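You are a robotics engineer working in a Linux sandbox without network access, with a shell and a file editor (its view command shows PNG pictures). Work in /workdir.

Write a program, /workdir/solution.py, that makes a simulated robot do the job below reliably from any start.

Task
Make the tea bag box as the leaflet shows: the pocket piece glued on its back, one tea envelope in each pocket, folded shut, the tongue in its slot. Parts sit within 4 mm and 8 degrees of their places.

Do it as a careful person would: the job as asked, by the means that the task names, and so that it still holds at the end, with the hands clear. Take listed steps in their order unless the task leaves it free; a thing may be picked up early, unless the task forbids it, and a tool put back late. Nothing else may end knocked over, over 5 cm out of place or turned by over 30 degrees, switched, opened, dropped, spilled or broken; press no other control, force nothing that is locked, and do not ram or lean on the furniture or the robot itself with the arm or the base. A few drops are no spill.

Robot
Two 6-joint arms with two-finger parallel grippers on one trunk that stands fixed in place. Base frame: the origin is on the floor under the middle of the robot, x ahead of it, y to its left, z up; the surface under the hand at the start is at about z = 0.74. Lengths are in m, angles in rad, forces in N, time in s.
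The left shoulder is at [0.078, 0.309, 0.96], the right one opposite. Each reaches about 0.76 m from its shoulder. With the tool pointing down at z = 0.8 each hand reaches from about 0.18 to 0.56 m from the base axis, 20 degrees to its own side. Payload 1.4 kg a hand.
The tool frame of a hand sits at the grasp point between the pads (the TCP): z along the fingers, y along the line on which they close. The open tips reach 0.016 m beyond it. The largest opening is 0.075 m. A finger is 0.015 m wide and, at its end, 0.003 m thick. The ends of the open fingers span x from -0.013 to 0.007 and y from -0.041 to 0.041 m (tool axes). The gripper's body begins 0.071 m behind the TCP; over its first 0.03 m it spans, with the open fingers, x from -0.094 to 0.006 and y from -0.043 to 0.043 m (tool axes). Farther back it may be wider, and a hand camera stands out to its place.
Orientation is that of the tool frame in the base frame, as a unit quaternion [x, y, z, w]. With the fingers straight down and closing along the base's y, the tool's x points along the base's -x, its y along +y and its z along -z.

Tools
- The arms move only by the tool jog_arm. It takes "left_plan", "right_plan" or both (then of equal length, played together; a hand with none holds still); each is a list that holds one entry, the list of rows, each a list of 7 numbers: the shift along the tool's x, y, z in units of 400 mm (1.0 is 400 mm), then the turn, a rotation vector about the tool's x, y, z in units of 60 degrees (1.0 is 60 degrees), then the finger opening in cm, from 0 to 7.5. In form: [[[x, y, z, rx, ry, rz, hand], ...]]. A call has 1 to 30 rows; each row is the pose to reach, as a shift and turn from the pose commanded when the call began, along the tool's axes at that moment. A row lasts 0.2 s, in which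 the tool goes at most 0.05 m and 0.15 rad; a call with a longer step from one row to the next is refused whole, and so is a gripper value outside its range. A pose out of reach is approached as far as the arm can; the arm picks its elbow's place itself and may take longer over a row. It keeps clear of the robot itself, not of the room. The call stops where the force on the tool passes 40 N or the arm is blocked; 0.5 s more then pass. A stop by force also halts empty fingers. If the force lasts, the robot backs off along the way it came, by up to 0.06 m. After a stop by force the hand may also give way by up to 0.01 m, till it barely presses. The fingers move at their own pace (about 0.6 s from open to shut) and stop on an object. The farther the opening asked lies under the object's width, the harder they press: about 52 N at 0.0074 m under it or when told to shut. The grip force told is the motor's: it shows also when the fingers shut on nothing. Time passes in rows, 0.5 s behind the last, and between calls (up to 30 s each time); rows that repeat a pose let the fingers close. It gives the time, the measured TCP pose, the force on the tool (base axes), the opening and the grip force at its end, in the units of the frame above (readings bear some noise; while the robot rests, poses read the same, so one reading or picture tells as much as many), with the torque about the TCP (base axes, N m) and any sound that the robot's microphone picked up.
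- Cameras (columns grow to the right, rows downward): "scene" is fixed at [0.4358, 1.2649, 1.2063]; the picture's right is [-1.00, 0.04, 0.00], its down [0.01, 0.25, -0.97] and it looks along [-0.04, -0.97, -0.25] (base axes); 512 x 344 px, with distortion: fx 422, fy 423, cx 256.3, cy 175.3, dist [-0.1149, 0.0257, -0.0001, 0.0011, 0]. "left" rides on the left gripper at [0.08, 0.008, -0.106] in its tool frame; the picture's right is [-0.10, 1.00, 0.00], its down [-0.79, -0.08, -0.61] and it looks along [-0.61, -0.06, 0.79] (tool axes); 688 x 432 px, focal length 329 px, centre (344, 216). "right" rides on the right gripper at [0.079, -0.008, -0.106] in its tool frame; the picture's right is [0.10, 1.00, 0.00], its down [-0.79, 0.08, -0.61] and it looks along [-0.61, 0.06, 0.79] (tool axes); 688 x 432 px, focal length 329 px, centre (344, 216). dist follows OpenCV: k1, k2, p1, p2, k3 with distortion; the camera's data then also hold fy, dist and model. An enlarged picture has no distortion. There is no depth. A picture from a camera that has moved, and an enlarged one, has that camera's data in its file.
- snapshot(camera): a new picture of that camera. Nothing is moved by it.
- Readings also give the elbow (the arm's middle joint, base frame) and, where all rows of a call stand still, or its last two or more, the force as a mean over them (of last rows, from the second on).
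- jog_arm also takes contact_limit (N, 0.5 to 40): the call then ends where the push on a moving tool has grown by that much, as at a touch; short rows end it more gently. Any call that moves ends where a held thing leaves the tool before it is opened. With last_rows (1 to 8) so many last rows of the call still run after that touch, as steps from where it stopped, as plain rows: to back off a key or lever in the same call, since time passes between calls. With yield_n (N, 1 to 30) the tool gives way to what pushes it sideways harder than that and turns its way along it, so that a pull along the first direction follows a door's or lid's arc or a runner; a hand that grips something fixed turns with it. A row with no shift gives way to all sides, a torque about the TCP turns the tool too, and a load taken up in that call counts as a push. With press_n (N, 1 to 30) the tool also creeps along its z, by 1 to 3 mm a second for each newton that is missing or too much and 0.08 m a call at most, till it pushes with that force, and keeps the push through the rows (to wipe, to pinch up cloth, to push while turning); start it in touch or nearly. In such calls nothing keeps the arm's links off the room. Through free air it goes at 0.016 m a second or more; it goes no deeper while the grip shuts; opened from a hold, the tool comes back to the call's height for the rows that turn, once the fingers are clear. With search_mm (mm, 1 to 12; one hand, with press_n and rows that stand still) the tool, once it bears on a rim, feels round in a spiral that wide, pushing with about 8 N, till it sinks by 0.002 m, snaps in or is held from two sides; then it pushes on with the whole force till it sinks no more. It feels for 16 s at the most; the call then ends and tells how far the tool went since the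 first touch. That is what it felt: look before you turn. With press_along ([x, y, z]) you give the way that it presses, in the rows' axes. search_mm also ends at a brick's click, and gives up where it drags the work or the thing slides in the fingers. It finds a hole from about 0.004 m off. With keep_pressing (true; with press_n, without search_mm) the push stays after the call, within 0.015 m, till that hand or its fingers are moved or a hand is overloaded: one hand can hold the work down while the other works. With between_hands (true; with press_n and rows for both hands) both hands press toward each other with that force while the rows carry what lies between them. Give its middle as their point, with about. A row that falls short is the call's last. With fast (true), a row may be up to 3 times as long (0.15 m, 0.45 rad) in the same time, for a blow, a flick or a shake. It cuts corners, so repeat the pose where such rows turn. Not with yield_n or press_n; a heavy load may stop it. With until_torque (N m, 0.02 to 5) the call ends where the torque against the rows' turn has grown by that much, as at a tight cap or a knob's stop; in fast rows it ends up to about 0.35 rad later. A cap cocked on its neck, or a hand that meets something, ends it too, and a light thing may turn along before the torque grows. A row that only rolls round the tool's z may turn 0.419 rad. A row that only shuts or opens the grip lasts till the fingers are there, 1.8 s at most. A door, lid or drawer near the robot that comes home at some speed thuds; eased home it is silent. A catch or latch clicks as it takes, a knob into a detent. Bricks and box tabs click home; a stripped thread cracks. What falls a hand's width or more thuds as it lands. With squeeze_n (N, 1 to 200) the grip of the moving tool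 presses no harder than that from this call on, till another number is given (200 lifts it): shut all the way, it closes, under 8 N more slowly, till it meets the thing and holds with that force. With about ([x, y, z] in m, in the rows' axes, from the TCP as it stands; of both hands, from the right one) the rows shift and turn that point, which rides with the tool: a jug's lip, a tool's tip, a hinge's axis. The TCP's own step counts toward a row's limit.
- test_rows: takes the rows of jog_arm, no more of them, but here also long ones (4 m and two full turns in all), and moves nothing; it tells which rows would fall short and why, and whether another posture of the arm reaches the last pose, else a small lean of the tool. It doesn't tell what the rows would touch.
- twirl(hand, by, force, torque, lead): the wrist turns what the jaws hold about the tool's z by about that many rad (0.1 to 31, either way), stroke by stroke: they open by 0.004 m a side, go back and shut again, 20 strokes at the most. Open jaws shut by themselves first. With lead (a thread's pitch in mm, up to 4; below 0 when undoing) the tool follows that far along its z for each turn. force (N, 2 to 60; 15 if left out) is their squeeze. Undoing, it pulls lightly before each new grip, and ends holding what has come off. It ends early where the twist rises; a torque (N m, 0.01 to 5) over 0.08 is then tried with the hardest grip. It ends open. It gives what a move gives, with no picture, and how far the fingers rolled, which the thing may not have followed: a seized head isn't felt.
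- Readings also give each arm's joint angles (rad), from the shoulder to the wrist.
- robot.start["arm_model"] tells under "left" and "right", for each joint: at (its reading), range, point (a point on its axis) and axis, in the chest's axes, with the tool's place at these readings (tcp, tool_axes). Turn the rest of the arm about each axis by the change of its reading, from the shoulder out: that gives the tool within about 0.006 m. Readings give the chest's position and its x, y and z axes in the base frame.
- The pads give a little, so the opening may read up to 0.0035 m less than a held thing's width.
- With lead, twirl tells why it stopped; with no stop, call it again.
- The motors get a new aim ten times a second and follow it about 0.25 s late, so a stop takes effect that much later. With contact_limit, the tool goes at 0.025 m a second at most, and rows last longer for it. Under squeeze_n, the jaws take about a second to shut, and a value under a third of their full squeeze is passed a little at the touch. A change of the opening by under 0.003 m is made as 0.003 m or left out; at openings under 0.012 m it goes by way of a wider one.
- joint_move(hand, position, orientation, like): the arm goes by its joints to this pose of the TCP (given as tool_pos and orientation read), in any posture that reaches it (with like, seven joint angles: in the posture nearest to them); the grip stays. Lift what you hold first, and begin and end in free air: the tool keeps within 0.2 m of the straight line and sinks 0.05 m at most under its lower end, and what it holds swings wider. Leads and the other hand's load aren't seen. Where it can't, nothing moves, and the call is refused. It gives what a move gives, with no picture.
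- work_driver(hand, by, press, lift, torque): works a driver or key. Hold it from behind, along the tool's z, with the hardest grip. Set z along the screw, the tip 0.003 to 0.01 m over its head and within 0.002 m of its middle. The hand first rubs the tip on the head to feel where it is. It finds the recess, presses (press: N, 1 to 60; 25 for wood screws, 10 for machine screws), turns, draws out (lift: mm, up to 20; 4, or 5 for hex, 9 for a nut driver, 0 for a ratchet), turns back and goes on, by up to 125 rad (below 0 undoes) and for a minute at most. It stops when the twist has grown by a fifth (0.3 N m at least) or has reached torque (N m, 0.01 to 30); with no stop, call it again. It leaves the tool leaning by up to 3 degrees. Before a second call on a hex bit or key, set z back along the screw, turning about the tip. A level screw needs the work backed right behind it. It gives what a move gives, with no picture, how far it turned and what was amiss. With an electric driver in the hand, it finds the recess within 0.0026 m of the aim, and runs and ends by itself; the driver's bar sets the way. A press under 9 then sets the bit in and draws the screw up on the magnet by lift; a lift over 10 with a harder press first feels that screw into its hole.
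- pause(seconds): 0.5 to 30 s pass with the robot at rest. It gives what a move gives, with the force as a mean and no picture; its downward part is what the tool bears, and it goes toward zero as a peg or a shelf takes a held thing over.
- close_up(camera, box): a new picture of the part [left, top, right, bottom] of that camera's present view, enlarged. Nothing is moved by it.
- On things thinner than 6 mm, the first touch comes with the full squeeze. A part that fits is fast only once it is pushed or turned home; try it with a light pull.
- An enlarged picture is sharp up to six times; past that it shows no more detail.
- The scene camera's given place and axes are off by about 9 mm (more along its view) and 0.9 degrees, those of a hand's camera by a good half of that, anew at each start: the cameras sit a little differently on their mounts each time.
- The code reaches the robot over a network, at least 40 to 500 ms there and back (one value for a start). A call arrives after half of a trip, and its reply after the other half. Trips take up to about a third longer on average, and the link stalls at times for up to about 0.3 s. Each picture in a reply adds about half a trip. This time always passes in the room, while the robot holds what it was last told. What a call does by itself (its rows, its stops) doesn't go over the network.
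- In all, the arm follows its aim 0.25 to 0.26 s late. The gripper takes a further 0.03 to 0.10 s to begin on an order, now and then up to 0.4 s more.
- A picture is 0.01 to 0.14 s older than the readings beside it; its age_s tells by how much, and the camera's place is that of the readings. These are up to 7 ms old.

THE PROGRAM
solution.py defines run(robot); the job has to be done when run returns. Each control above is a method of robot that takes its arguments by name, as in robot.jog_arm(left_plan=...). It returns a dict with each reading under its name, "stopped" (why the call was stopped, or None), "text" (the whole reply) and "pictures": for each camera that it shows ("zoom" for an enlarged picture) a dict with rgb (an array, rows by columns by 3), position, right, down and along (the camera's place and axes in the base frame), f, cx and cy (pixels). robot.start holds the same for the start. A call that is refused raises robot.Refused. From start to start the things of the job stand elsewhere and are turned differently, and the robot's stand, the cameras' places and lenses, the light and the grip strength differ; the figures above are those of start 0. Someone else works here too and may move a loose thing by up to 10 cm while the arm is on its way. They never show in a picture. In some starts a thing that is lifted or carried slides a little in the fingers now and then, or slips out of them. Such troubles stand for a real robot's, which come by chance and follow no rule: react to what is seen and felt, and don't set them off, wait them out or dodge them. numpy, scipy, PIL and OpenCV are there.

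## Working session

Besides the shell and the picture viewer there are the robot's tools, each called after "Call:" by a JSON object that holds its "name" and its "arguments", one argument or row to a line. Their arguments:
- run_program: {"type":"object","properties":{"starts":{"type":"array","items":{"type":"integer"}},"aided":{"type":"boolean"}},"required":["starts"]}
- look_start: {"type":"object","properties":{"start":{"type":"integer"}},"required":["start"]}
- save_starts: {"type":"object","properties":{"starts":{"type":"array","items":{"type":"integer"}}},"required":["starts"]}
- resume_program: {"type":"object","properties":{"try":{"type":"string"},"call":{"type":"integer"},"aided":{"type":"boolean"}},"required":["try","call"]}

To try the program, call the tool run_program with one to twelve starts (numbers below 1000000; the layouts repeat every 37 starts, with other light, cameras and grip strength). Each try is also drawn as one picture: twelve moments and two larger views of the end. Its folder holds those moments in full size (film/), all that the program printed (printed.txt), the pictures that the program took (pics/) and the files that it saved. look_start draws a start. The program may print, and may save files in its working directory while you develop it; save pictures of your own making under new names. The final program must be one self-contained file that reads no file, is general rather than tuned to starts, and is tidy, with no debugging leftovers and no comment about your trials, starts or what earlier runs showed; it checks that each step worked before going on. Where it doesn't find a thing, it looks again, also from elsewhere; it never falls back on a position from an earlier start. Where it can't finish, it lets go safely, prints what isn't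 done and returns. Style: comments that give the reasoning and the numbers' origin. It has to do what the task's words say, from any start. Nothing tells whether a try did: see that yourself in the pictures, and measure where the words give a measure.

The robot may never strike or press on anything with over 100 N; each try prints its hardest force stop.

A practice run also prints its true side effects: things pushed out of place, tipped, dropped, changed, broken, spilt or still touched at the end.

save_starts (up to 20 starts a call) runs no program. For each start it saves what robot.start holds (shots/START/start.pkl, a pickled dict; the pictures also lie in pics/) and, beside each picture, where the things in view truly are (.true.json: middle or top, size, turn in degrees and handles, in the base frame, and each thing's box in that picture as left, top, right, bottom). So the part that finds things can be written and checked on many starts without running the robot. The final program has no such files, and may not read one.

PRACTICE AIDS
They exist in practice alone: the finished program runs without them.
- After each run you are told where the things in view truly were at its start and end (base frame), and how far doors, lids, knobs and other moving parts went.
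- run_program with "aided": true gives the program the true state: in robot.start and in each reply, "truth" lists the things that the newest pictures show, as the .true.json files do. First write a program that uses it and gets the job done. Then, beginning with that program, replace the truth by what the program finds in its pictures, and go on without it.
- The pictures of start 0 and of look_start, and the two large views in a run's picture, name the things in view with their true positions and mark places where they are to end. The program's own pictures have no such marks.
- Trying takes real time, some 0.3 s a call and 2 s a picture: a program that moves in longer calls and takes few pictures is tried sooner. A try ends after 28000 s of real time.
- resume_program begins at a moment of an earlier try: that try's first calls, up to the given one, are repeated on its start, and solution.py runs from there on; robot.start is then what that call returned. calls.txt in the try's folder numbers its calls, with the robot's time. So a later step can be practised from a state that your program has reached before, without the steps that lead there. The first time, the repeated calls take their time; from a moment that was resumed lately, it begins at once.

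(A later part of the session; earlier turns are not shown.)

Call:
{"name": "run_program", "arguments": {
  "starts": [9,16,6,0,1,2,10,11,12,13],
  "aided": true
}}

```text
start 9: the program ran to its end; ended at 612 s after 389 calls; force stops 0; side effects: none; picture: runs/096_start9/film.png
truly, at the start (base frame, m): tea bag box middle [0.388, -0.107, 0.741], turned -68.0 degrees; pleated pocket piece middle [0.327, 0.202, 0.792], turned -71.0 degrees; tea envelope middle [0.475, -0.322, 0.782], turned -82.0 degrees; tea envelope middle [0.296, -0.346, 0.782], turned -82.0 degrees; tea envelope middle [0.386, -0.334, 0.782], turned -82.0 degrees; glue board middle [0.381, 0.22, 0.765], turned -71.0 degrees; sachet board middle [0.386, -0.334, 0.753], turned -82.0 degrees; craft glue middle [0.462, 0.247, 0.814], turned -71.0 degrees; tea bag box front middle [0.268, -0.155, 0.741], turned to 0.0 degrees (shut 90.0, open 0.0); tea bag box bottom middle [0.327, -0.131, 0.741], turned to 0.0 degrees (shut 90.0, open 0.0); tea bag box top middle [0.449, -0.082, 0.741], turned to 0.0 degrees (shut 90.0, open 0.0); tea bag box flap middle [0.481, -0.069, 0.741], turned to 0.0 degrees (shut 90.0, open 0.0); linen tray middle [0.575, 0.465, 0.76], turned -90.0 degrees; tea towel middle [0.576, 0.467, 0.761], its own corners [[0.457, 0.538, 0.747], [0.457, 0.382, 0.759], [0.693, 0.396, 0.747], [0.693, 0.537, 0.747]], 32% lying open; tea bag box tongue middle [0.499, -0.062, 0.741], turned to 0.0 degrees (shut 90.0, open 0.0)
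truly, at the end (base frame, m): tea bag box middle [0.388, -0.107, 0.741], turned -68.0 degrees; pleated pocket piece middle [0.327, 0.202, 0.792], turned -71.0 degrees; tea envelope middle [0.475, -0.322, 0.782], turned -82.0 degrees; tea envelope middle [0.296, -0.346, 0.782], turned -82.0 degrees; tea envelope middle [0.386, -0.334, 0.782], turned -82.0 degrees; sachet board middle [0.386, -0.334, 0.753], turned -82.0 degrees; craft glue middle [0.462, 0.247, 0.814], turned -71.0 degrees; glue board middle [0.381, 0.22, 0.765], turned -71.0 degrees; tea bag box front middle [0.268, -0.155, 0.741], turned to 0.0 degrees (shut 90.0, open 0.0); tea bag box bottom middle [0.327, -0.131, 0.741], turned to 0.0 degrees (shut 90.0, open 0.0); tea bag box top middle [0.449, -0.082, 0.741], turned to 0.0 degrees (shut 90.0, open 0.0); tea towel middle [0.576, 0.467, 0.761], its own corners [[0.457, 0.538, 0.747], [0.457, 0.382, 0.759], [0.693, 0.396, 0.747], [0.693, 0.537, 0.747]], 32% lying open; linen tray middle [0.575, 0.465, 0.76], turned -90.0 degrees; tea bag box flap middle [0.481, -0.069, 0.741], turned to 0.0 degrees (shut 90.0, open 0.0); tea bag box tongue middle [0.499, -0.062, 0.741], turned to 0.0 degrees (shut 90.0, open 0.0)
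truly, parts that move: tea bag box front turns from 90 (shut) to 0 (open) degrees: 0 at the start, 0 to 0 on the way, 0 at the end; tea bag box bottom turns from 90 (shut) to 0 (open) degrees: 0 at the start, 0 to 0 on the way, 0 at the end; tea bag box top turns from 90 (shut) to 0 (open) degrees: 0 at the start, 0 to 0 on the way, 0 at the end; tea bag box flap turns from 90 (shut) to 0 (open) degrees: 0 at the start, 0 to 0 on the way, 0 at the end; tea bag box tongue turns from 90 (shut) to 0 (open) degrees: 0 at the start, 0 to 0 on the way, 0 at the end
Trying to find the things: the other arm is in the left hand's way.
Trying to find the things: the other arm is in the left hand's way.
Trying to find the things: the other arm is in the left hand's way.
Trying to find the things: the other arm is in the left hand's way.
Trying to find the things: the other arm is in the left hand's way.
Not done: find the things; lay the pocket piece ready; spread the glue; set the pocket piece on the back; put the green envelope in; put the yellow envelope in; put the purple envelope in; slide the envelopes home; fold the box shut.

start 16: the program ran to its end; ended at 553 s after 369 calls; force stops 0; side effects: none; picture: runs/096_start16/film.png
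truly, at the start (base frame, m): tea bag box middle [0.474, -0.082, 0.741], turned 53.0 degrees; pleated pocket piece middle [0.413, 0.212, 0.792], turned -66.0 degrees; tea envelope middle [0.583, -0.325, 0.782], turned -83.0 degrees; tea envelope middle [0.405, -0.346, 0.782], turned -83.0 degrees; tea envelope middle [0.494, -0.335, 0.782], turned -83.0 degrees; craft glue middle [0.543, 0.271, 0.814], turned -66.0 degrees; glue board middle [0.466, 0.236, 0.765], turned -66.0 degrees; sachet board middle [0.494, -0.335, 0.753], turned -83.0 degrees; tea towel middle [0.676, 0.467, 0.761], its own corners [[0.557, 0.538, 0.747], [0.557, 0.382, 0.759], [0.793, 0.396, 0.747], [0.793, 0.537, 0.747]], 32% lying open; linen tray middle [0.675, 0.465, 0.76], turned -90.0 degrees
truly, at the end (base frame, m): tea bag box middle [0.474, -0.082, 0.741], turned 53.0 degrees; pleated pocket piece middle [0.413, 0.212, 0.792], turned -66.0 degrees; tea envelope middle [0.583, -0.325, 0.782], turned -83.0 degrees; tea envelope middle [0.405, -0.346, 0.782], turned -83.0 degrees; tea envelope middle [0.494, -0.335, 0.782], turned -83.0 degrees; craft glue middle [0.543, 0.271, 0.814], turned -66.0 degrees; glue board middle [0.466, 0.236, 0.765], turned -66.0 degrees; sachet board middle [0.494, -0.335, 0.753], turned -83.0 degrees; tea bag box top middle [0.421, -0.042, 0.741], turned to 0.0 degrees (shut 90.0, open 0.0); tea bag box bottom middle [0.526, -0.122, 0.741], turned to 0.0 degrees (shut 90.0, open 0.0); tea bag box flap middle [0.394, -0.021, 0.741], turned to 0.0 degrees (shut 90.0, open 0.0); tea bag box tongue middle [0.378, -0.01, 0.741], turned to 0.0 degrees (shut 90.0, open 0.0); tea bag box front middle [0.576, -0.16, 0.741], turned to 0.0 degrees (shut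 90.0, open 0.0)
truly, parts that move: tea bag box tongue turns from 90 (shut) to 0 (open) degrees: 0 at the start, 0 to 0 on the way, 0 at the end; tea bag box flap turns from 90 (shut) to 0 (open) degrees: 0 at the start, 0 to 0 on the way, 0 at the end; tea bag box top turns from 90 (shut) to 0 (open) degrees: 0 at the start, 0 to 0 on the way, 0 at the end; tea bag box front turns from 90 (shut) to 0 (open) degrees: 0 at the start, 0 to 0 on the way, 0 at the end; tea bag box bottom turns from 90 (shut) to 0 (open) degrees: 0 at the start, 0 to 0 on the way, 0 at the end
Trying to find the things: the other arm is in the left hand's way.
Trying to find the things: the other arm is in the left hand's way.
Trying to find the things: the other arm is in the left hand's way.
Trying to find the things: the other arm is in the left hand's way.
Trying to find the things: the other arm is in the left hand's way.
Not done: find the things; lay the pocket piece ready; spread the glue; set the pocket piece on the back; put the green envelope in; put the yellow envelope in; put the purple envelope in; slide the envelopes home; fold the box shut.

start 6: the program ran to its end; ended at 1304 s after 1224 calls; force stops 0; side effects: none; picture: runs/096_start6/film.png
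truly, at the start (base frame, m): tea bag box middle [0.51, 0.035, 0.741], turned -47.0 degrees; pleated pocket piece middle [0.454, 0.349, 0.792], turned -91.0 degrees; tea envelope middle [0.565, -0.205, 0.782], turned -85.0 degrees; tea envelope middle [0.385, -0.22, 0.782], turned -85.0 degrees; tea envelope middle [0.475, -0.212, 0.782], turned -85.0 degrees; tea bag box bottom middle [0.463, -0.009, 0.741], turned to 0.0 degrees (shut 90.0, open 0.0); tea bag box front middle [0.417, -0.053, 0.741], turned to 0.0 degrees (shut 90.0, open 0.0); tea bag box top middle [0.558, 0.081, 0.741], turned to 0.0 degrees (shut 90.0, open 0.0); tea bag box flap middle [0.583, 0.105, 0.741], turned to 0.0 degrees (shut 90.0, open 0.0); tea bag box tongue middle [0.598, 0.118, 0.741], turned to 0.0 degrees (shut 90.0, open 0.0); glue board middle [0.512, 0.348, 0.765], turned -91.0 degrees; craft glue middle [0.597, 0.346, 0.814], turned -91.0 degrees; sachet board middle [0.475, -0.212, 0.753], turned -85.0 degrees
truly, at the end (base frame, m): tea bag box middle [0.35, 0.064, 0.741], turned 177.0 degrees; pleated pocket piece middle [0.35, 0.065, 0.759], turned 176.0 degrees; tea envelope middle [0.35, 0.074, 0.763], turned 176.0 degrees; tea bag box bottom middle [0.353, 0.11, 0.76], turned to 89.5 degrees (shut 90.0, open 0.0); sachet board middle [0.475, -0.212, 0.753], turned -85.0 degrees; glue board middle [0.512, 0.348, 0.765], turned -91.0 degrees; tea bag box front middle [0.35, 0.066, 0.778], turned to 91.3 degrees (shut 90.0, open 0.0); craft glue middle [0.596, 0.347, 0.814], turned -91.0 degrees; tea bag box tongue middle [0.349, 0.05, 0.775], turned to 95.4 degrees (shut 90.0, open 0.0); tea bag box flap middle [0.348, 0.035, 0.78], turned to 89.3 degrees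 (shut 90.0, open 0.0); tea bag box top middle [0.347, 0.019, 0.761], turned to 92.9 degrees (shut 90.0, open 0.0)
truly, parts that move: tea bag box bottom turns from 90 (shut) to 0 (open) degrees: 0 at the start, 0 to 90.1 on the way, 89.5 at the end; tea bag box front turns from 90 (shut) to 0 (open) degrees: 0 at the start, 0 to 91.3 on the way, 91.3 at the end; tea bag box top turns from 90 (shut) to 0 (open) degrees: 0 at the start, -0.1 to 93.3 on the way, 92.9 at the end; tea bag box flap turns from 90 (shut) to 0 (open) degrees: 0 at the start, -0.7 to 89.3 on the way, 89.3 at the end; tea bag box tongue turns from 90 (shut) to 0 (open) degrees: 0 at the start, 0 to 166.1 on the way, 95.4 at the end
The box is made.

start 0: the program ran to its end; ended at 1195 s after 978 calls; force stops 0; side effects: none; picture: runs/096_start0/film.png
truly, at the start (base frame, m): tea bag box middle [0.435, 0.03, 0.741], turned 63.0 degrees; pleated pocket piece middle [0.379, 0.334, 0.792], turned -93.0 degrees; tea envelope middle [0.486, -0.25, 0.782], turned -110.0 degrees; tea envelope middle [0.318, -0.187, 0.782], turned -110.0 degrees; tea envelope middle [0.402, -0.218, 0.782], turned -110.0 degrees; sachet board middle [0.402, -0.218, 0.753], turned -110.0 degrees; tea bag box bottom middle [0.493, 0.001, 0.741], turned to 0.0 degrees (shut 90.0, open 0.0); tea bag box top middle [0.376, 0.06, 0.741], turned to 0.0 degrees (shut 90.0, open 0.0); craft glue middle [0.521, 0.326, 0.814], turned -93.0 degrees; glue board middle [0.436, 0.331, 0.765], turned -93.0 degrees; tea bag box front middle [0.549, -0.028, 0.741], turned to 0.0 degrees (shut 90.0, open 0.0); tea bag box flap middle [0.345, 0.075, 0.741], turned to 0.0 degrees (shut 90.0, open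 0.0); tea bag box tongue middle [0.327, 0.084, 0.741], turned to 0.0 degrees (shut 90.0, open 0.0); tea towel middle [0.576, 0.567, 0.761], its own corners [[0.457, 0.638, 0.747], [0.457, 0.482, 0.759], [0.693, 0.496, 0.747], [0.693, 0.637, 0.747]], 32% lying open; linen tray middle [0.575, 0.565, 0.76], turned -90.0 degrees; leaflet middle [0.764, -0.067, 0.873], turned -110.0 degrees
truly, at the end (base frame, m): tea bag box middle [0.351, 0.054, 0.741], turned -173.0 degrees; pleated pocket piece middle [0.351, 0.055, 0.759], turned -173.0 degrees; tea envelope middle [0.352, 0.064, 0.754], turned -173.0 degrees; tea envelope middle [0.348, 0.064, 0.763], turned -173.0 degrees; glue board middle [0.436, 0.33, 0.765], turned -93.0 degrees; craft glue middle [0.521, 0.326, 0.814], turned -93.0 degrees; sachet board middle [0.402, -0.218, 0.753], turned -110.0 degrees; tea bag box bottom middle [0.345, 0.1, 0.76], turned to 90.1 degrees (shut 90.0, open 0.0); tea bag box front middle [0.35, 0.056, 0.778], turned to 90.7 degrees (shut 90.0, open 0.0); tea bag box tongue middle [0.353, 0.038, 0.775], turned to 93.5 degrees (shut 90.0, open 0.0); tea bag box flap middle [0.355, 0.023, 0.78], turned to 92.0 degrees (shut 90.0, open 0.0); tea bag box top middle [0.356, 0.009, 0.761], turned to 90.3 degrees (shut 90.0, open 0.0); tea towel middle [0.576, 0.567, 0.761], its own corners [[0.457, 0.638, 0.747], [0.457, 0.482, 0.759], [0.693, 0.496, 0.747], [0.693, 0.637, 0.747]], 32% lying open; linen tray middle [0.575, 0.565, 0.76], turned -90.0 degrees
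truly, parts that move: tea bag box bottom turns from 90 (shut) to 0 (open) degrees: 0 at the start, 0 to 90.4 on the way, 90.1 at the end; tea bag box top turns from 90 (shut) to 0 (open) degrees: 0 at the start, 0 to 92.7 on the way, 90.3 at the end; tea bag box front turns from 90 (shut) to 0 (open) degrees: 0 at the start, 0 to 90.7 on the way, 90.7 at the end; tea bag box flap turns from 90 (shut) to 0 (open) degrees: 0 at the start, -1.2 to 92 on the way, 92 at the end; tea bag box tongue turns from 90 (shut) to 0 (open) degrees: 0 at the start, 0 to 164.2 on the way, 93.5 at the end
The box is made.

start 1: the program ran to its end; ended at 1522 s after 962 calls; force stops 0; side effects: none; picture: runs/096_start1/film.png
truly, at the start (base frame, m): tea bag box middle [0.417, 0.046, 0.741], turned -130.0 degrees; pleated pocket piece middle [0.331, 0.342, 0.792], turned -99.0 degrees; tea envelope middle [0.473, -0.244, 0.782], turned -95.0 degrees; tea envelope middle [0.294, -0.227, 0.782], turned -95.0 degrees; tea envelope middle [0.384, -0.235, 0.782], turned -95.0 degrees; tea bag box front middle [0.319, 0.129, 0.741], turned to 0.0 degrees (shut 90.0, open 0.0); tea bag box bottom middle [0.367, 0.088, 0.741], turned to 0.0 degrees (shut 90.0, open 0.0); sachet board middle [0.384, -0.235, 0.753], turned -95.0 degrees; craft glue middle [0.472, 0.319, 0.814], turned -99.0 degrees; tea bag box top middle [0.467, 0.003, 0.741], turned to 0.0 degrees (shut 90.0, open 0.0); glue board middle [0.388, 0.333, 0.765], turned -99.0 degrees; tea bag box flap middle [0.493, -0.019, 0.741], turned to 0.0 degrees (shut 90.0, open 0.0); tea bag box tongue middle [0.508, -0.032, 0.741], turned to 0.0 degrees (shut 90.0, open 0.0)
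truly, at the end (base frame, m): tea bag box middle [0.312, 0.062, 0.741], turned -175.0 degrees; pleated pocket piece middle [0.312, 0.062, 0.759], turned -175.0 degrees; tea envelope middle [0.309, 0.071, 0.754], turned -175.0 degrees; tea envelope middle [0.312, 0.071, 0.763], turned -175.0 degrees; craft glue middle [0.472, 0.32, 0.814], turned -99.0 degrees; glue board middle [0.388, 0.333, 0.765], turned -99.0 degrees; sachet board middle [0.383, -0.235, 0.753], turned -95.0 degrees; tea bag box bottom middle [0.309, 0.108, 0.76], turned to 92.1 degrees (shut 90.0, open 0.0); tea bag box front middle [0.312, 0.063, 0.778], turned to 88.6 degrees (shut 90.0, open 0.0); tea bag box tongue middle [0.314, 0.046, 0.775], turned to 92.8 degrees (shut 90.0, open 0.0); tea bag box flap middle [0.315, 0.032, 0.78], turned to 92.0 degrees (shut 90.0, open 0.0); tea bag box top middle [0.316, 0.017, 0.761], turned to 90.3 degrees (shut 90.0, open 0.0); tea towel middle [0.575, 0.567, 0.761], its own corners [[0.457, 0.638, 0.747], [0.457, 0.482, 0.759], [0.693, 0.496, 0.747], [0.692, 0.637, 0.747]], 32% lying open; linen tray middle [0.575, 0.565, 0.76], turned -90.0 degrees
truly, parts that move: tea bag box front turns from 90 (shut) to 0 (open) degrees: 0 at the start, 0 to 89.1 on the way, 88.6 at the end; tea bag box bottom turns from 90 (shut) to 0 (open) degrees: 0 at the start, 0 to 92.2 on the way, 92.1 at the end; tea bag box top turns from 90 (shut) to 0 (open) degrees: 0 at the start, 0 to 90.8 on the way, 90.3 at the end; tea bag box flap turns from 90 (shut) to 0 (open) degrees: 0 at the start, -1 to 92 on the way, 92 at the end; tea bag box tongue turns from 90 (shut) to 0 (open) degrees: 0 at the start, 0 to 169.3 on the way, 92.8 at the end
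The box is made.

start 2: the program ran to its end; ended at 1168 s after 988 calls; force stops 0; side effects: none; picture: runs/096_start2/film.png
truly, at the start (base frame, m): tea bag box middle [0.346, 0.013, 0.741], turned -46.0 degrees; pleated pocket piece middle [0.338, 0.309, 0.792], turned -110.0 degrees; tea envelope middle [0.465, -0.203, 0.782], turned -82.0 degrees; tea envelope middle [0.287, -0.227, 0.782], turned -82.0 degrees; tea envelope middle [0.376, -0.215, 0.782], turned -82.0 degrees; sachet board middle [0.376, -0.215, 0.753], turned -82.0 degrees; tea bag box front middle [0.253, -0.076, 0.741], turned to 0.0 degrees (shut 90.0, open 0.0); tea bag box bottom middle [0.299, -0.032, 0.741], turned to 0.0 degrees (shut 90.0, open 0.0); tea bag box top middle [0.394, 0.059, 0.741], turned to 0.0 degrees (shut 90.0, open 0.0); tea bag box flap middle [0.419, 0.083, 0.741], turned to 0.0 degrees (shut 90.0, open 0.0); tea bag box tongue middle [0.433, 0.096, 0.741], turned to 0.0 degrees (shut 90.0, open 0.0); craft glue middle [0.472, 0.26, 0.814], turned -110.0 degrees; glue board middle [0.392, 0.289, 0.765], turned -110.0 degrees
truly, at the end (base frame, m): tea bag box middle [0.302, 0.057, 0.741], turned -175.0 degrees; pleated pocket piece middle [0.302, 0.057, 0.759], turned -175.0 degrees; tea envelope middle [0.303, 0.066, 0.763], turned -175.0 degrees; craft glue middle [0.471, 0.26, 0.814], turned -110.0 degrees; glue board middle [0.392, 0.289, 0.765], turned -110.0 degrees; sachet board middle [0.376, -0.215, 0.753], turned -82.0 degrees; tea bag box bottom middle [0.297, 0.102, 0.76], turned to 90.5 degrees (shut 90.0, open 0.0); tea bag box front middle [0.302, 0.058, 0.778], turned to 90.2 degrees (shut 90.0, open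 0.0); tea bag box tongue middle [0.303, 0.041, 0.775], turned to 94.1 degrees (shut 90.0, open 0.0); tea bag box flap middle [0.305, 0.027, 0.78], turned to 91.2 degrees (shut 90.0, open 0.0); tea bag box top middle [0.306, 0.011, 0.761], turned to 91.1 degrees (shut 90.0, open 0.0)
truly, parts that move: tea bag box front turns from 90 (shut) to 0 (open) degrees: 0 at the start, 0 to 90.3 on the way, 90.2 at the end; tea bag box bottom turns from 90 (shut) to 0 (open) degrees: 0 at the start, 0 to 90.6 on the way, 90.5 at the end; tea bag box top turns from 90 (shut) to 0 (open) degrees: 0 at the start, 0 to 92.3 on the way, 91.1 at the end; tea bag box flap turns from 90 (shut) to 0 (open) degrees: 0 at the start, -0.7 to 91.2 on the way, 91.2 at the end; tea bag box tongue turns from 90 (shut) to 0 (open) degrees: 0 at the start, 0 to 170.6 on the way, 94.1 at the end
The box is made.

start 10: the program ran to its end; ended at 1476 s after 1336 calls; force stops 0; side effects: none; picture: runs/096_start10/film.png
truly, at the start (base frame, m): tea bag box middle [0.523, 0.105, 0.741], turned 83.0 degrees; pleated pocket piece middle [0.49, 0.435, 0.792], turned -116.0 degrees; tea envelope middle [0.625, -0.125, 0.782], turned -87.0 degrees; tea envelope middle [0.446, -0.135, 0.782], turned -87.0 degrees; tea envelope middle [0.536, -0.13, 0.782], turned -87.0 degrees; tea bag box tongue middle [0.404, 0.119, 0.741], turned to 0.0 degrees (shut 90.0, open 0.0); tea bag box flap middle [0.423, 0.117, 0.741], turned to 0.0 degrees (shut 90.0, open 0.0); tea bag box top middle [0.457, 0.113, 0.741], turned to 0.0 degrees (shut 90.0, open 0.0); tea bag box bottom middle [0.588, 0.098, 0.741], turned to 0.0 degrees (shut 90.0, open 0.0); craft glue middle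 [0.618, 0.373, 0.814], turned -116.0 degrees; tea bag box front middle [0.651, 0.09, 0.741], turned to 0.0 degrees (shut 90.0, open 0.0); glue board middle [0.542, 0.41, 0.765], turned -116.0 degrees; sachet board middle [0.536, -0.13, 0.753], turned -87.0 degrees
truly, at the end (base frame, m): tea bag box middle [0.399, 0.152, 0.741], turned 0.0 degrees; pleated pocket piece middle [0.399, 0.153, 0.759], turned 0.0 degrees; tea envelope middle [0.399, 0.143, 0.763], turned 0.0 degrees; tea bag box flap middle [0.399, 0.184, 0.78], turned to 93.4 degrees (shut 90.0, open 0.0); tea bag box top middle [0.398, 0.199, 0.761], turned to 88.9 degrees (shut 90.0, open 0.0); tea bag box tongue middle [0.399, 0.169, 0.775], turned to 92.3 degrees (shut 90.0, open 0.0); tea bag box front middle [0.399, 0.152, 0.778], turned to 89.2 degrees (shut 90.0, open 0.0); tea bag box bottom middle [0.399, 0.107, 0.76], turned to 91.5 degrees (shut 90.0, open 0.0); glue board middle [0.542, 0.41, 0.765], turned -116.0 degrees; craft glue middle [0.617, 0.373, 0.814], turned -116.0 degrees; sachet board middle [0.535, -0.13, 0.753], turned -87.0 degrees
truly, parts that move: tea bag box tongue turns from 90 (shut) to 0 (open) degrees: 0 at the start, 0 to 170.7 on the way, 92.3 at the end; tea bag box flap turns from 90 (shut) to 0 (open) degrees: 0 at the start, -0.7 to 93.4 on the way, 93.4 at the end; tea bag box top turns from 90 (shut) to 0 (open) degrees: 0 at the start, 0 to 91.4 on the way, 88.9 at the end; tea bag box bottom turns from 90 (shut) to 0 (open) degrees: 0 at the start, 0 to 91.7 on the way, 91.5 at the end; tea bag box front turns from 90 (shut) to 0 (open) degrees: 0 at the start, 0 to 89.3 on the way, 89.2 at the end
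Trying to find the things: the green is not to be seen.
The box is made.

start 11: the program ran to its end; ended at 668 s after 412 calls; force stops 0; side effects: none; picture: runs/096_start11/film.png
truly, at the start (base frame, m): tea bag box middle [0.373, -0.029, 0.741], turned 175.0 degrees; pleated pocket piece middle [0.268, 0.234, 0.792], turned -83.0 degrees; tea envelope middle [0.41, -0.284, 0.782], turned -98.0 degrees; tea envelope middle [0.32, -0.271, 0.782], turned -98.0 degrees; sachet board middle [0.32, -0.271, 0.753], turned -98.0 degrees; tea bag box bottom middle [0.379, 0.035, 0.741], turned to 0.0 degrees (shut 90.0, open 0.0); tea bag box front middle [0.384, 0.099, 0.741], turned to 0.0 degrees (shut 90.0, open 0.0); tea bag box tongue middle [0.363, -0.149, 0.741], turned to 0.0 degrees (shut 90.0, open 0.0); craft glue middle [0.41, 0.252, 0.814], turned -83.0 degrees; tea bag box top middle [0.368, -0.095, 0.741], turned to 0.0 degrees (shut 90.0, open 0.0); tea bag box flap middle [0.365, -0.13, 0.741], turned to 0.0 degrees (shut 90.0, open 0.0); glue board middle [0.325, 0.241, 0.765], turned -83.0 degrees; leaflet middle [0.676, -0.115, 0.873], turned -82.0 degrees
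truly, at the end (base frame, m): tea bag box middle [0.373, -0.029, 0.741], turned 175.0 degrees; pleated pocket piece middle [0.268, 0.234, 0.792], turned -83.0 degrees; tea envelope middle [0.41, -0.284, 0.782], turned -98.0 degrees; tea envelope middle [0.231, -0.258, 0.782], turned -98.0 degrees; tea envelope middle [0.32, -0.271, 0.782], turned -98.0 degrees; craft glue middle [0.41, 0.252, 0.814], turned -83.0 degrees; sachet board middle [0.32, -0.271, 0.753], turned -98.0 degrees; glue board middle [0.325, 0.241, 0.765], turned -83.0 degrees; tea bag box tongue middle [0.363, -0.149, 0.741], turned to 0.0 degrees (shut 90.0, open 0.0); tea bag box flap middle [0.365, -0.13, 0.741], turned to 0.0 degrees (shut 90.0, open 0.0); tea bag box top middle [0.368, -0.095, 0.741], turned to 0.0 degrees (shut 90.0, open 0.0); tea bag box front middle [0.384, 0.099, 0.741], turned to 0.0 degrees (shut 90.0, open 0.0); tea towel middle [0.526, 0.517, 0.761], its own corners [[0.407, 0.588, 0.747], [0.407, 0.432, 0.759], [0.643, 0.446, 0.747], [0.643, 0.587, 0.747]], 32% lying open; linen tray middle [0.525, 0.515, 0.76], turned -90.0 degrees; tea bag box bottom middle [0.379, 0.035, 0.741], turned to 0.0 degrees (shut 90.0, open 0.0)
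truly, parts that move: tea bag box bottom turns from 90 (shut) to 0 (open) degrees: 0 at the start, 0 to 0 on the way, 0 at the end; tea bag box front turns from 90 (shut) to 0 (open) degrees: 0 at the start, 0 to 0 on the way, 0 at the end; tea bag box tongue turns from 90 (shut) to 0 (open) degrees: 0 at the start, 0 to 0 on the way, 0 at the end; tea bag box top turns from 90 (shut) to 0 (open) degrees: 0 at the start, 0 to 0 on the way, 0 at the end; tea bag box flap turns from 90 (shut) to 0 (open) degrees: 0 at the start, 0 to 0 on the way, 0 at the end
Trying to find the things: the other arm is in the left hand's way.
Trying to find the things: the other arm is in the left hand's way.
Trying to find the things: the other arm is in the left hand's way.
Trying to find the things: the other arm is in the left hand's way.
Trying to find the things: the other arm is in the left hand's way.
Not done: find the things; lay the pocket piece ready; spread the glue; set the pocket piece on the back; put the green envelope in; put the yellow envelope in; put the purple envelope in; slide the envelopes home; fold the box shut.

start 12: the program ran to its end; ended at 1326 s after 1169 calls; force stops 0; side effects: none; picture: runs/096_start12/film.png
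truly, at the start (base frame, m): tea bag box middle [0.358, 0.093, 0.741], turned 175.0 degrees; pleated pocket piece middle [0.262, 0.395, 0.792], turned -104.0 degrees; tea envelope middle [0.425, -0.164, 0.782], turned -89.0 degrees; tea envelope middle [0.245, -0.167, 0.782], turned -89.0 degrees; tea envelope middle [0.335, -0.165, 0.782], turned -89.0 degrees; sachet board middle [0.335, -0.165, 0.753], turned -89.0 degrees; tea bag box tongue middle [0.347, -0.026, 0.741], turned to 0.0 degrees (shut 90.0, open 0.0); tea bag box flap middle [0.348, -0.007, 0.741], turned to 0.0 degrees (shut 90.0, open 0.0); tea bag box top middle [0.352, 0.028, 0.741], turned to 0.0 degrees (shut 90.0, open 0.0); tea bag box bottom middle [0.364, 0.158, 0.741], turned to 0.0 degrees (shut 90.0, open 0.0); tea bag box front middle [0.37, 0.221, 0.741], turned to 0.0 degrees (shut 90.0, open 0.0); craft glue middle [0.4, 0.36, 0.814], turned -104.0 degrees; glue board middle [0.318, 0.381, 0.765], turned -104.0 degrees; leaflet middle [0.637, -0.022, 0.873], turned -99.0 degrees
truly, at the end (base frame, m): tea bag box middle [0.372, 0.024, 0.741], turned 174.0 degrees; pleated pocket piece middle [0.372, 0.025, 0.759], turned 174.0 degrees; tea envelope middle [0.375, 0.033, 0.754], turned 174.0 degrees; tea envelope middle [0.371, 0.034, 0.763], turned 174.0 degrees; craft glue middle [0.4, 0.361, 0.814], turned -105.0 degrees; glue board middle [0.318, 0.381, 0.765], turned -104.0 degrees; sachet board middle [0.335, -0.166, 0.753], turned -89.0 degrees; tea bag box bottom middle [0.376, 0.07, 0.76], turned to 89.4 degrees (shut 90.0, open 0.0); tea bag box front middle [0.372, 0.026, 0.778], turned to 91.3 degrees (shut 90.0, open 0.0); tea bag box top middle [0.367,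 -0.021, 0.761], turned to 92.9 degrees (shut 90.0, open 0.0); tea bag box tongue middle [0.37, 0.01, 0.775], turned to 93.5 degrees (shut 90.0, open 0.0); tea bag box flap middle [0.369, -0.005, 0.78], turned to 89.1 degrees (shut 90.0, open 0.0); tea towel middle [0.526, 0.617, 0.761], its own corners [[0.407, 0.688, 0.747], [0.407, 0.532, 0.759], [0.643, 0.546, 0.747], [0.643, 0.687, 0.747]], 32% lying open; linen tray middle [0.525, 0.615, 0.76], turned -90.0 degrees
truly, parts that move: tea bag box tongue turns from 90 (shut) to 0 (open) degrees: 0 at the start, 0 to 171.2 on the way, 93.5 at the end; tea bag box flap turns from 90 (shut) to 0 (open) degrees: 0 at the start, -0.9 to 89.1 on the way, 89.1 at the end; tea bag box top turns from 90 (shut) to 0 (open) degrees: 0 at the start, 0 to 93.3 on the way, 92.9 at the end; tea bag box bottom turns from 90 (shut) to 0 (open) degrees: 0 at the start, 0 to 90.1 on the way, 89.4 at the end; tea bag box front turns from 90 (shut) to 0 (open) degrees: 0 at the start, 0 to 92.4 on the way, 91.3 at the end
The box is made.

start 13: the program ran to its end; ended at 1210 s after 1096 calls; force stops 0; side effects: none; picture: runs/096_start13/film.png
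truly, at the start (base frame, m): tea bag box middle [0.501, 0.066, 0.741], turned 134.0 degrees; pleated pocket piece middle [0.425, 0.306, 0.792], turned -74.0 degrees; tea envelope middle [0.582, -0.16, 0.782], turned -87.0 degrees; tea envelope middle [0.403, -0.171, 0.782], turned -87.0 degrees; tea envelope middle [0.492, -0.165, 0.782], turned -87.0 degrees; tea bag box flap middle [0.428, -0.004, 0.741], turned to 0.0 degrees (shut 90.0, open 0.0); tea bag box tongue middle [0.414, -0.017, 0.741], turned to 0.0 degrees (shut 90.0, open 0.0); tea bag box top middle [0.453, 0.02, 0.741], turned to 0.0 degrees (shut 90.0, open 0.0); tea bag box bottom middle [0.548, 0.111, 0.741], turned to 0.0 degrees (shut 90.0, open 0.0); glue board middle [0.48, 0.322, 0.765], turned -74.0 degrees; tea bag box front middle [0.594, 0.154, 0.741], turned to 0.0 degrees (shut 90.0, open 0.0); craft glue middle [0.562, 0.344, 0.814], turned -74.0 degrees; sachet board middle [0.492, -0.165, 0.753], turned -87.0 degrees
truly, at the end (base frame, m): tea bag box middle [0.403, 0.065, 0.741], turned 7.0 degrees; pleated pocket piece middle [0.404, 0.065, 0.759], turned 7.0 degrees; tea envelope middle [0.406, 0.057, 0.763], turned 7.0 degrees; glue board middle [0.48, 0.322, 0.765], turned -74.0 degrees; tea bag box flap middle [0.399, 0.097, 0.78], turned to 94.1 degrees (shut 90.0, open 0.0); craft glue middle [0.563, 0.345, 0.814], turned -75.0 degrees; tea bag box top middle [0.397, 0.111, 0.761], turned to 88.2 degrees (shut 90.0, open 0.0); tea bag box tongue middle [0.401, 0.083, 0.775], turned to 91.5 degrees (shut 90.0, open 0.0); tea bag box front middle [0.403, 0.064, 0.778], turned to 89.7 degrees (shut 90.0, open 0.0); sachet board middle [0.489, -0.158, 0.753], turned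 -89.0 degrees; tea bag box bottom middle [0.408, 0.02, 0.76], turned to 91.1 degrees (shut 90.0, open 0.0)
truly, parts that move: tea bag box flap turns from 90 (shut) to 0 (open) degrees: 0 at the start, -1.6 to 94.2 on the way, 94.1 at the end; tea bag box tongue turns from 90 (shut) to 0 (open) degrees: 0 at the start, 0 to 170.8 on the way, 91.5 at the end; tea bag box top turns from 90 (shut) to 0 (open) degrees: 0 at the start, 0 to 91.9 on the way, 88.2 at the end; tea bag box bottom turns from 90 (shut) to 0 (open) degrees: 0 at the start, 0 to 91.2 on the way, 91.1 at the end; tea bag box front turns from 90 (shut) to 0 (open) degrees: 0 at the start, -0.1 to 89.9 on the way, 89.7 at the end
The box is made.
```

```bash
cd /workdir && ./s 096 150 | grep -v "the other arm is in" | grep -vE "  shut [0-9]"; grep -h TROUBLE runs/096_start9/out.txt | head -1 | sed 's/box=.*\[.  File/ [File/' | cut -c1-500; grep -B8 -m1 TROUBLE runs/096_start9/out.txt | cut -c1-150
```

```text
== 096_start0
#331 t431 PIECE OFFSET aimed [ 0.09 -1.25 7.37] camera end -0.0918 dropped ([ 0.4 -1.3  0.3] mm, [ 0. -0. -0.] deg)
#958 t1165    !! ['heard: click']
#978 t1195 end cpu 54.7204
#969 t1178 DONE fold the box shut box=[351.  54. 741.]/-173.
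== 096_start1
#336 t554 PIECE OFFSET aimed [0.26 0.59 7.21] camera end 0.1096 dropped ([-0.6  0.6  0.6] mm, [-0.  -0.1  0.1] deg)
#944 t1487    !! ['heard: click']
#962 t1522 end cpu 56.5673
#953 t1502 DONE fold the box shut box=[312.  62. 741.]/-175.
== 096_start10
#123 t183 TROUBLE find the things the green is not to be seen box=[523. 105. 741.]/83.0/0 piece=[490. 435. 792.]/-116.0/90 envelope=[ 625. -125.  782.
#555 t674 PIECE OFFSET aimed [-0.22 0.21 6.28] camera end -0.1031 dropped ([-0.2  0.2  0.1] mm, [ 0.  -0.2 -0. ] deg)
#1318 t1451    !! ['heard: click']
#1336 t1476 end cpu 75.6186
#1329 t1463 DONE fold the box shut box=[399. 152. 741.]/0.0/
== 096_start11
#412 t668 end cpu 58.1808
== 096_start12
#392 t463 PIECE OFFSET aimed [ 0.02 -0.36 6.17] camera end 0.1069 dropped ([-0.  -0.4 -0. ] mm, [ 0.  -0.1 -0.2] deg)
#1143 t1294    !! ['heard: click']
#1169 t1326 end cpu 82.0776
#1162 t1312 DONE fold the box shut box=[372.  24. 741.]/174.
== 096_start13
#343 t402 PIECE OFFSET aimed [-0.07 0.59 7.69] camera end -0.0876 dropped ([-0.3  0.6  0.2] mm, [0.  0.1 0.3] deg)
#1074 t1183    !! ['heard: click']
#1096 t1210 end cpu 64.7125
#1089 t1198 DONE fold the box shut box=[403.  65. 741.]/7.0/
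== 096_start16
#369 t553 end cpu 48.134
== 096_start2
#330 t420 PIECE OFFSET aimed [-0.28 -0.08 7.39] camera end -0.0894 dropped ([ 0.4 -0.1 -0.1] mm, [-0.  -0.1  0. ] deg)
#963 t1136    !! ['heard: click']
#988 t1168 end cpu 55.0846
#980 t1154 DONE fold the box shut box=[302.  57. 741.]/-175.
== 096_start6
#359 t422 PIECE OFFSET aimed [0.16 0.09 7.1 ] camera end 0.1172 dropped ([ 1.   0.1 -0.1] mm, [0.  0.  0.1] deg)
#1195 t1270    !! ['heard: click']
#1224 t1304 end cpu 60.2243
#1217 t1291 DONE fold the box shut box=[350.  64. 741.]/177.
== 096_start9
#389 t612 end cpu 60.6684
#71 t116 TROUBLE find the things the other arm is in the left hand's way box=[ 388. -107.  741.]/-68.0/0 piece=[327. 202. 792.]/-71.0/90 envelope=[ 475. -322.  782.]/-82.0/90 envelope=[ 296. -346.  782.]/-82.0/90 envelope=[ 386. -334.  782.]/-82.0/90 bottom=0.0 top=0.0 flap=0.0 front=0.0 tongue=0.0 glue=[462. 247. 814.]/-71.0/0 ['    way, arm.trim = self.way(arm, pose), np.zeros(6)', '                    ~~~~~~~~^^^^^^^^^^^', '  File "solution.py", line 859, in way', '    raise Trouble(f"the oth
#42 t73   view right 156 1.0 0.9919 ([ 384.4 -103.2  743.2] mm, [  -0.5    1.3 -157.9] deg) 9
#45 t77   view right 156 1.0 0.9962 ([ 381.9 -106.3  744.4] mm, [   0.1    0.3 -158. ] deg) 10
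#48 t84   view right 156 1.0 0.9964 ([ 388.3 -107.4  744.2] mm, [   1.1   -0.8 -158.2] deg) 11
#51 t87   view right 156 1.0 1.0 ([ 390.2 -104.5  743.9] mm, [   0.8    0.2 -157.9] deg) 12
#59 t101   view left 17 1.0 0.9962 ([366.9 -76.9 724.2] mm, [  -7.2    9.7 -162.8] deg) 1
#63 t106   view left 26 0.8333 0.9967 ([366.9 -91.4 738.5] mm, [  -7.7    2.9 -163.1] deg) 2
#67 t111   view left 26 1.0 0.9958 ([365.2 -78.1 721.1] mm, [  -6.9    9.7 -162.8] deg) 3
#71 t116   view left 26 0.6667 1.0 ([356.5 -94.6 732.4] mm, [  -7.3    3.6 -163.9] deg) 4
#71 t116 TROUBLE find the things the other arm is in the left hand's way box=[ 388. -107.  741.]/-68.0/0 piece=[327. 202. 792.]/-71.0/90 envelope=[ 47
```

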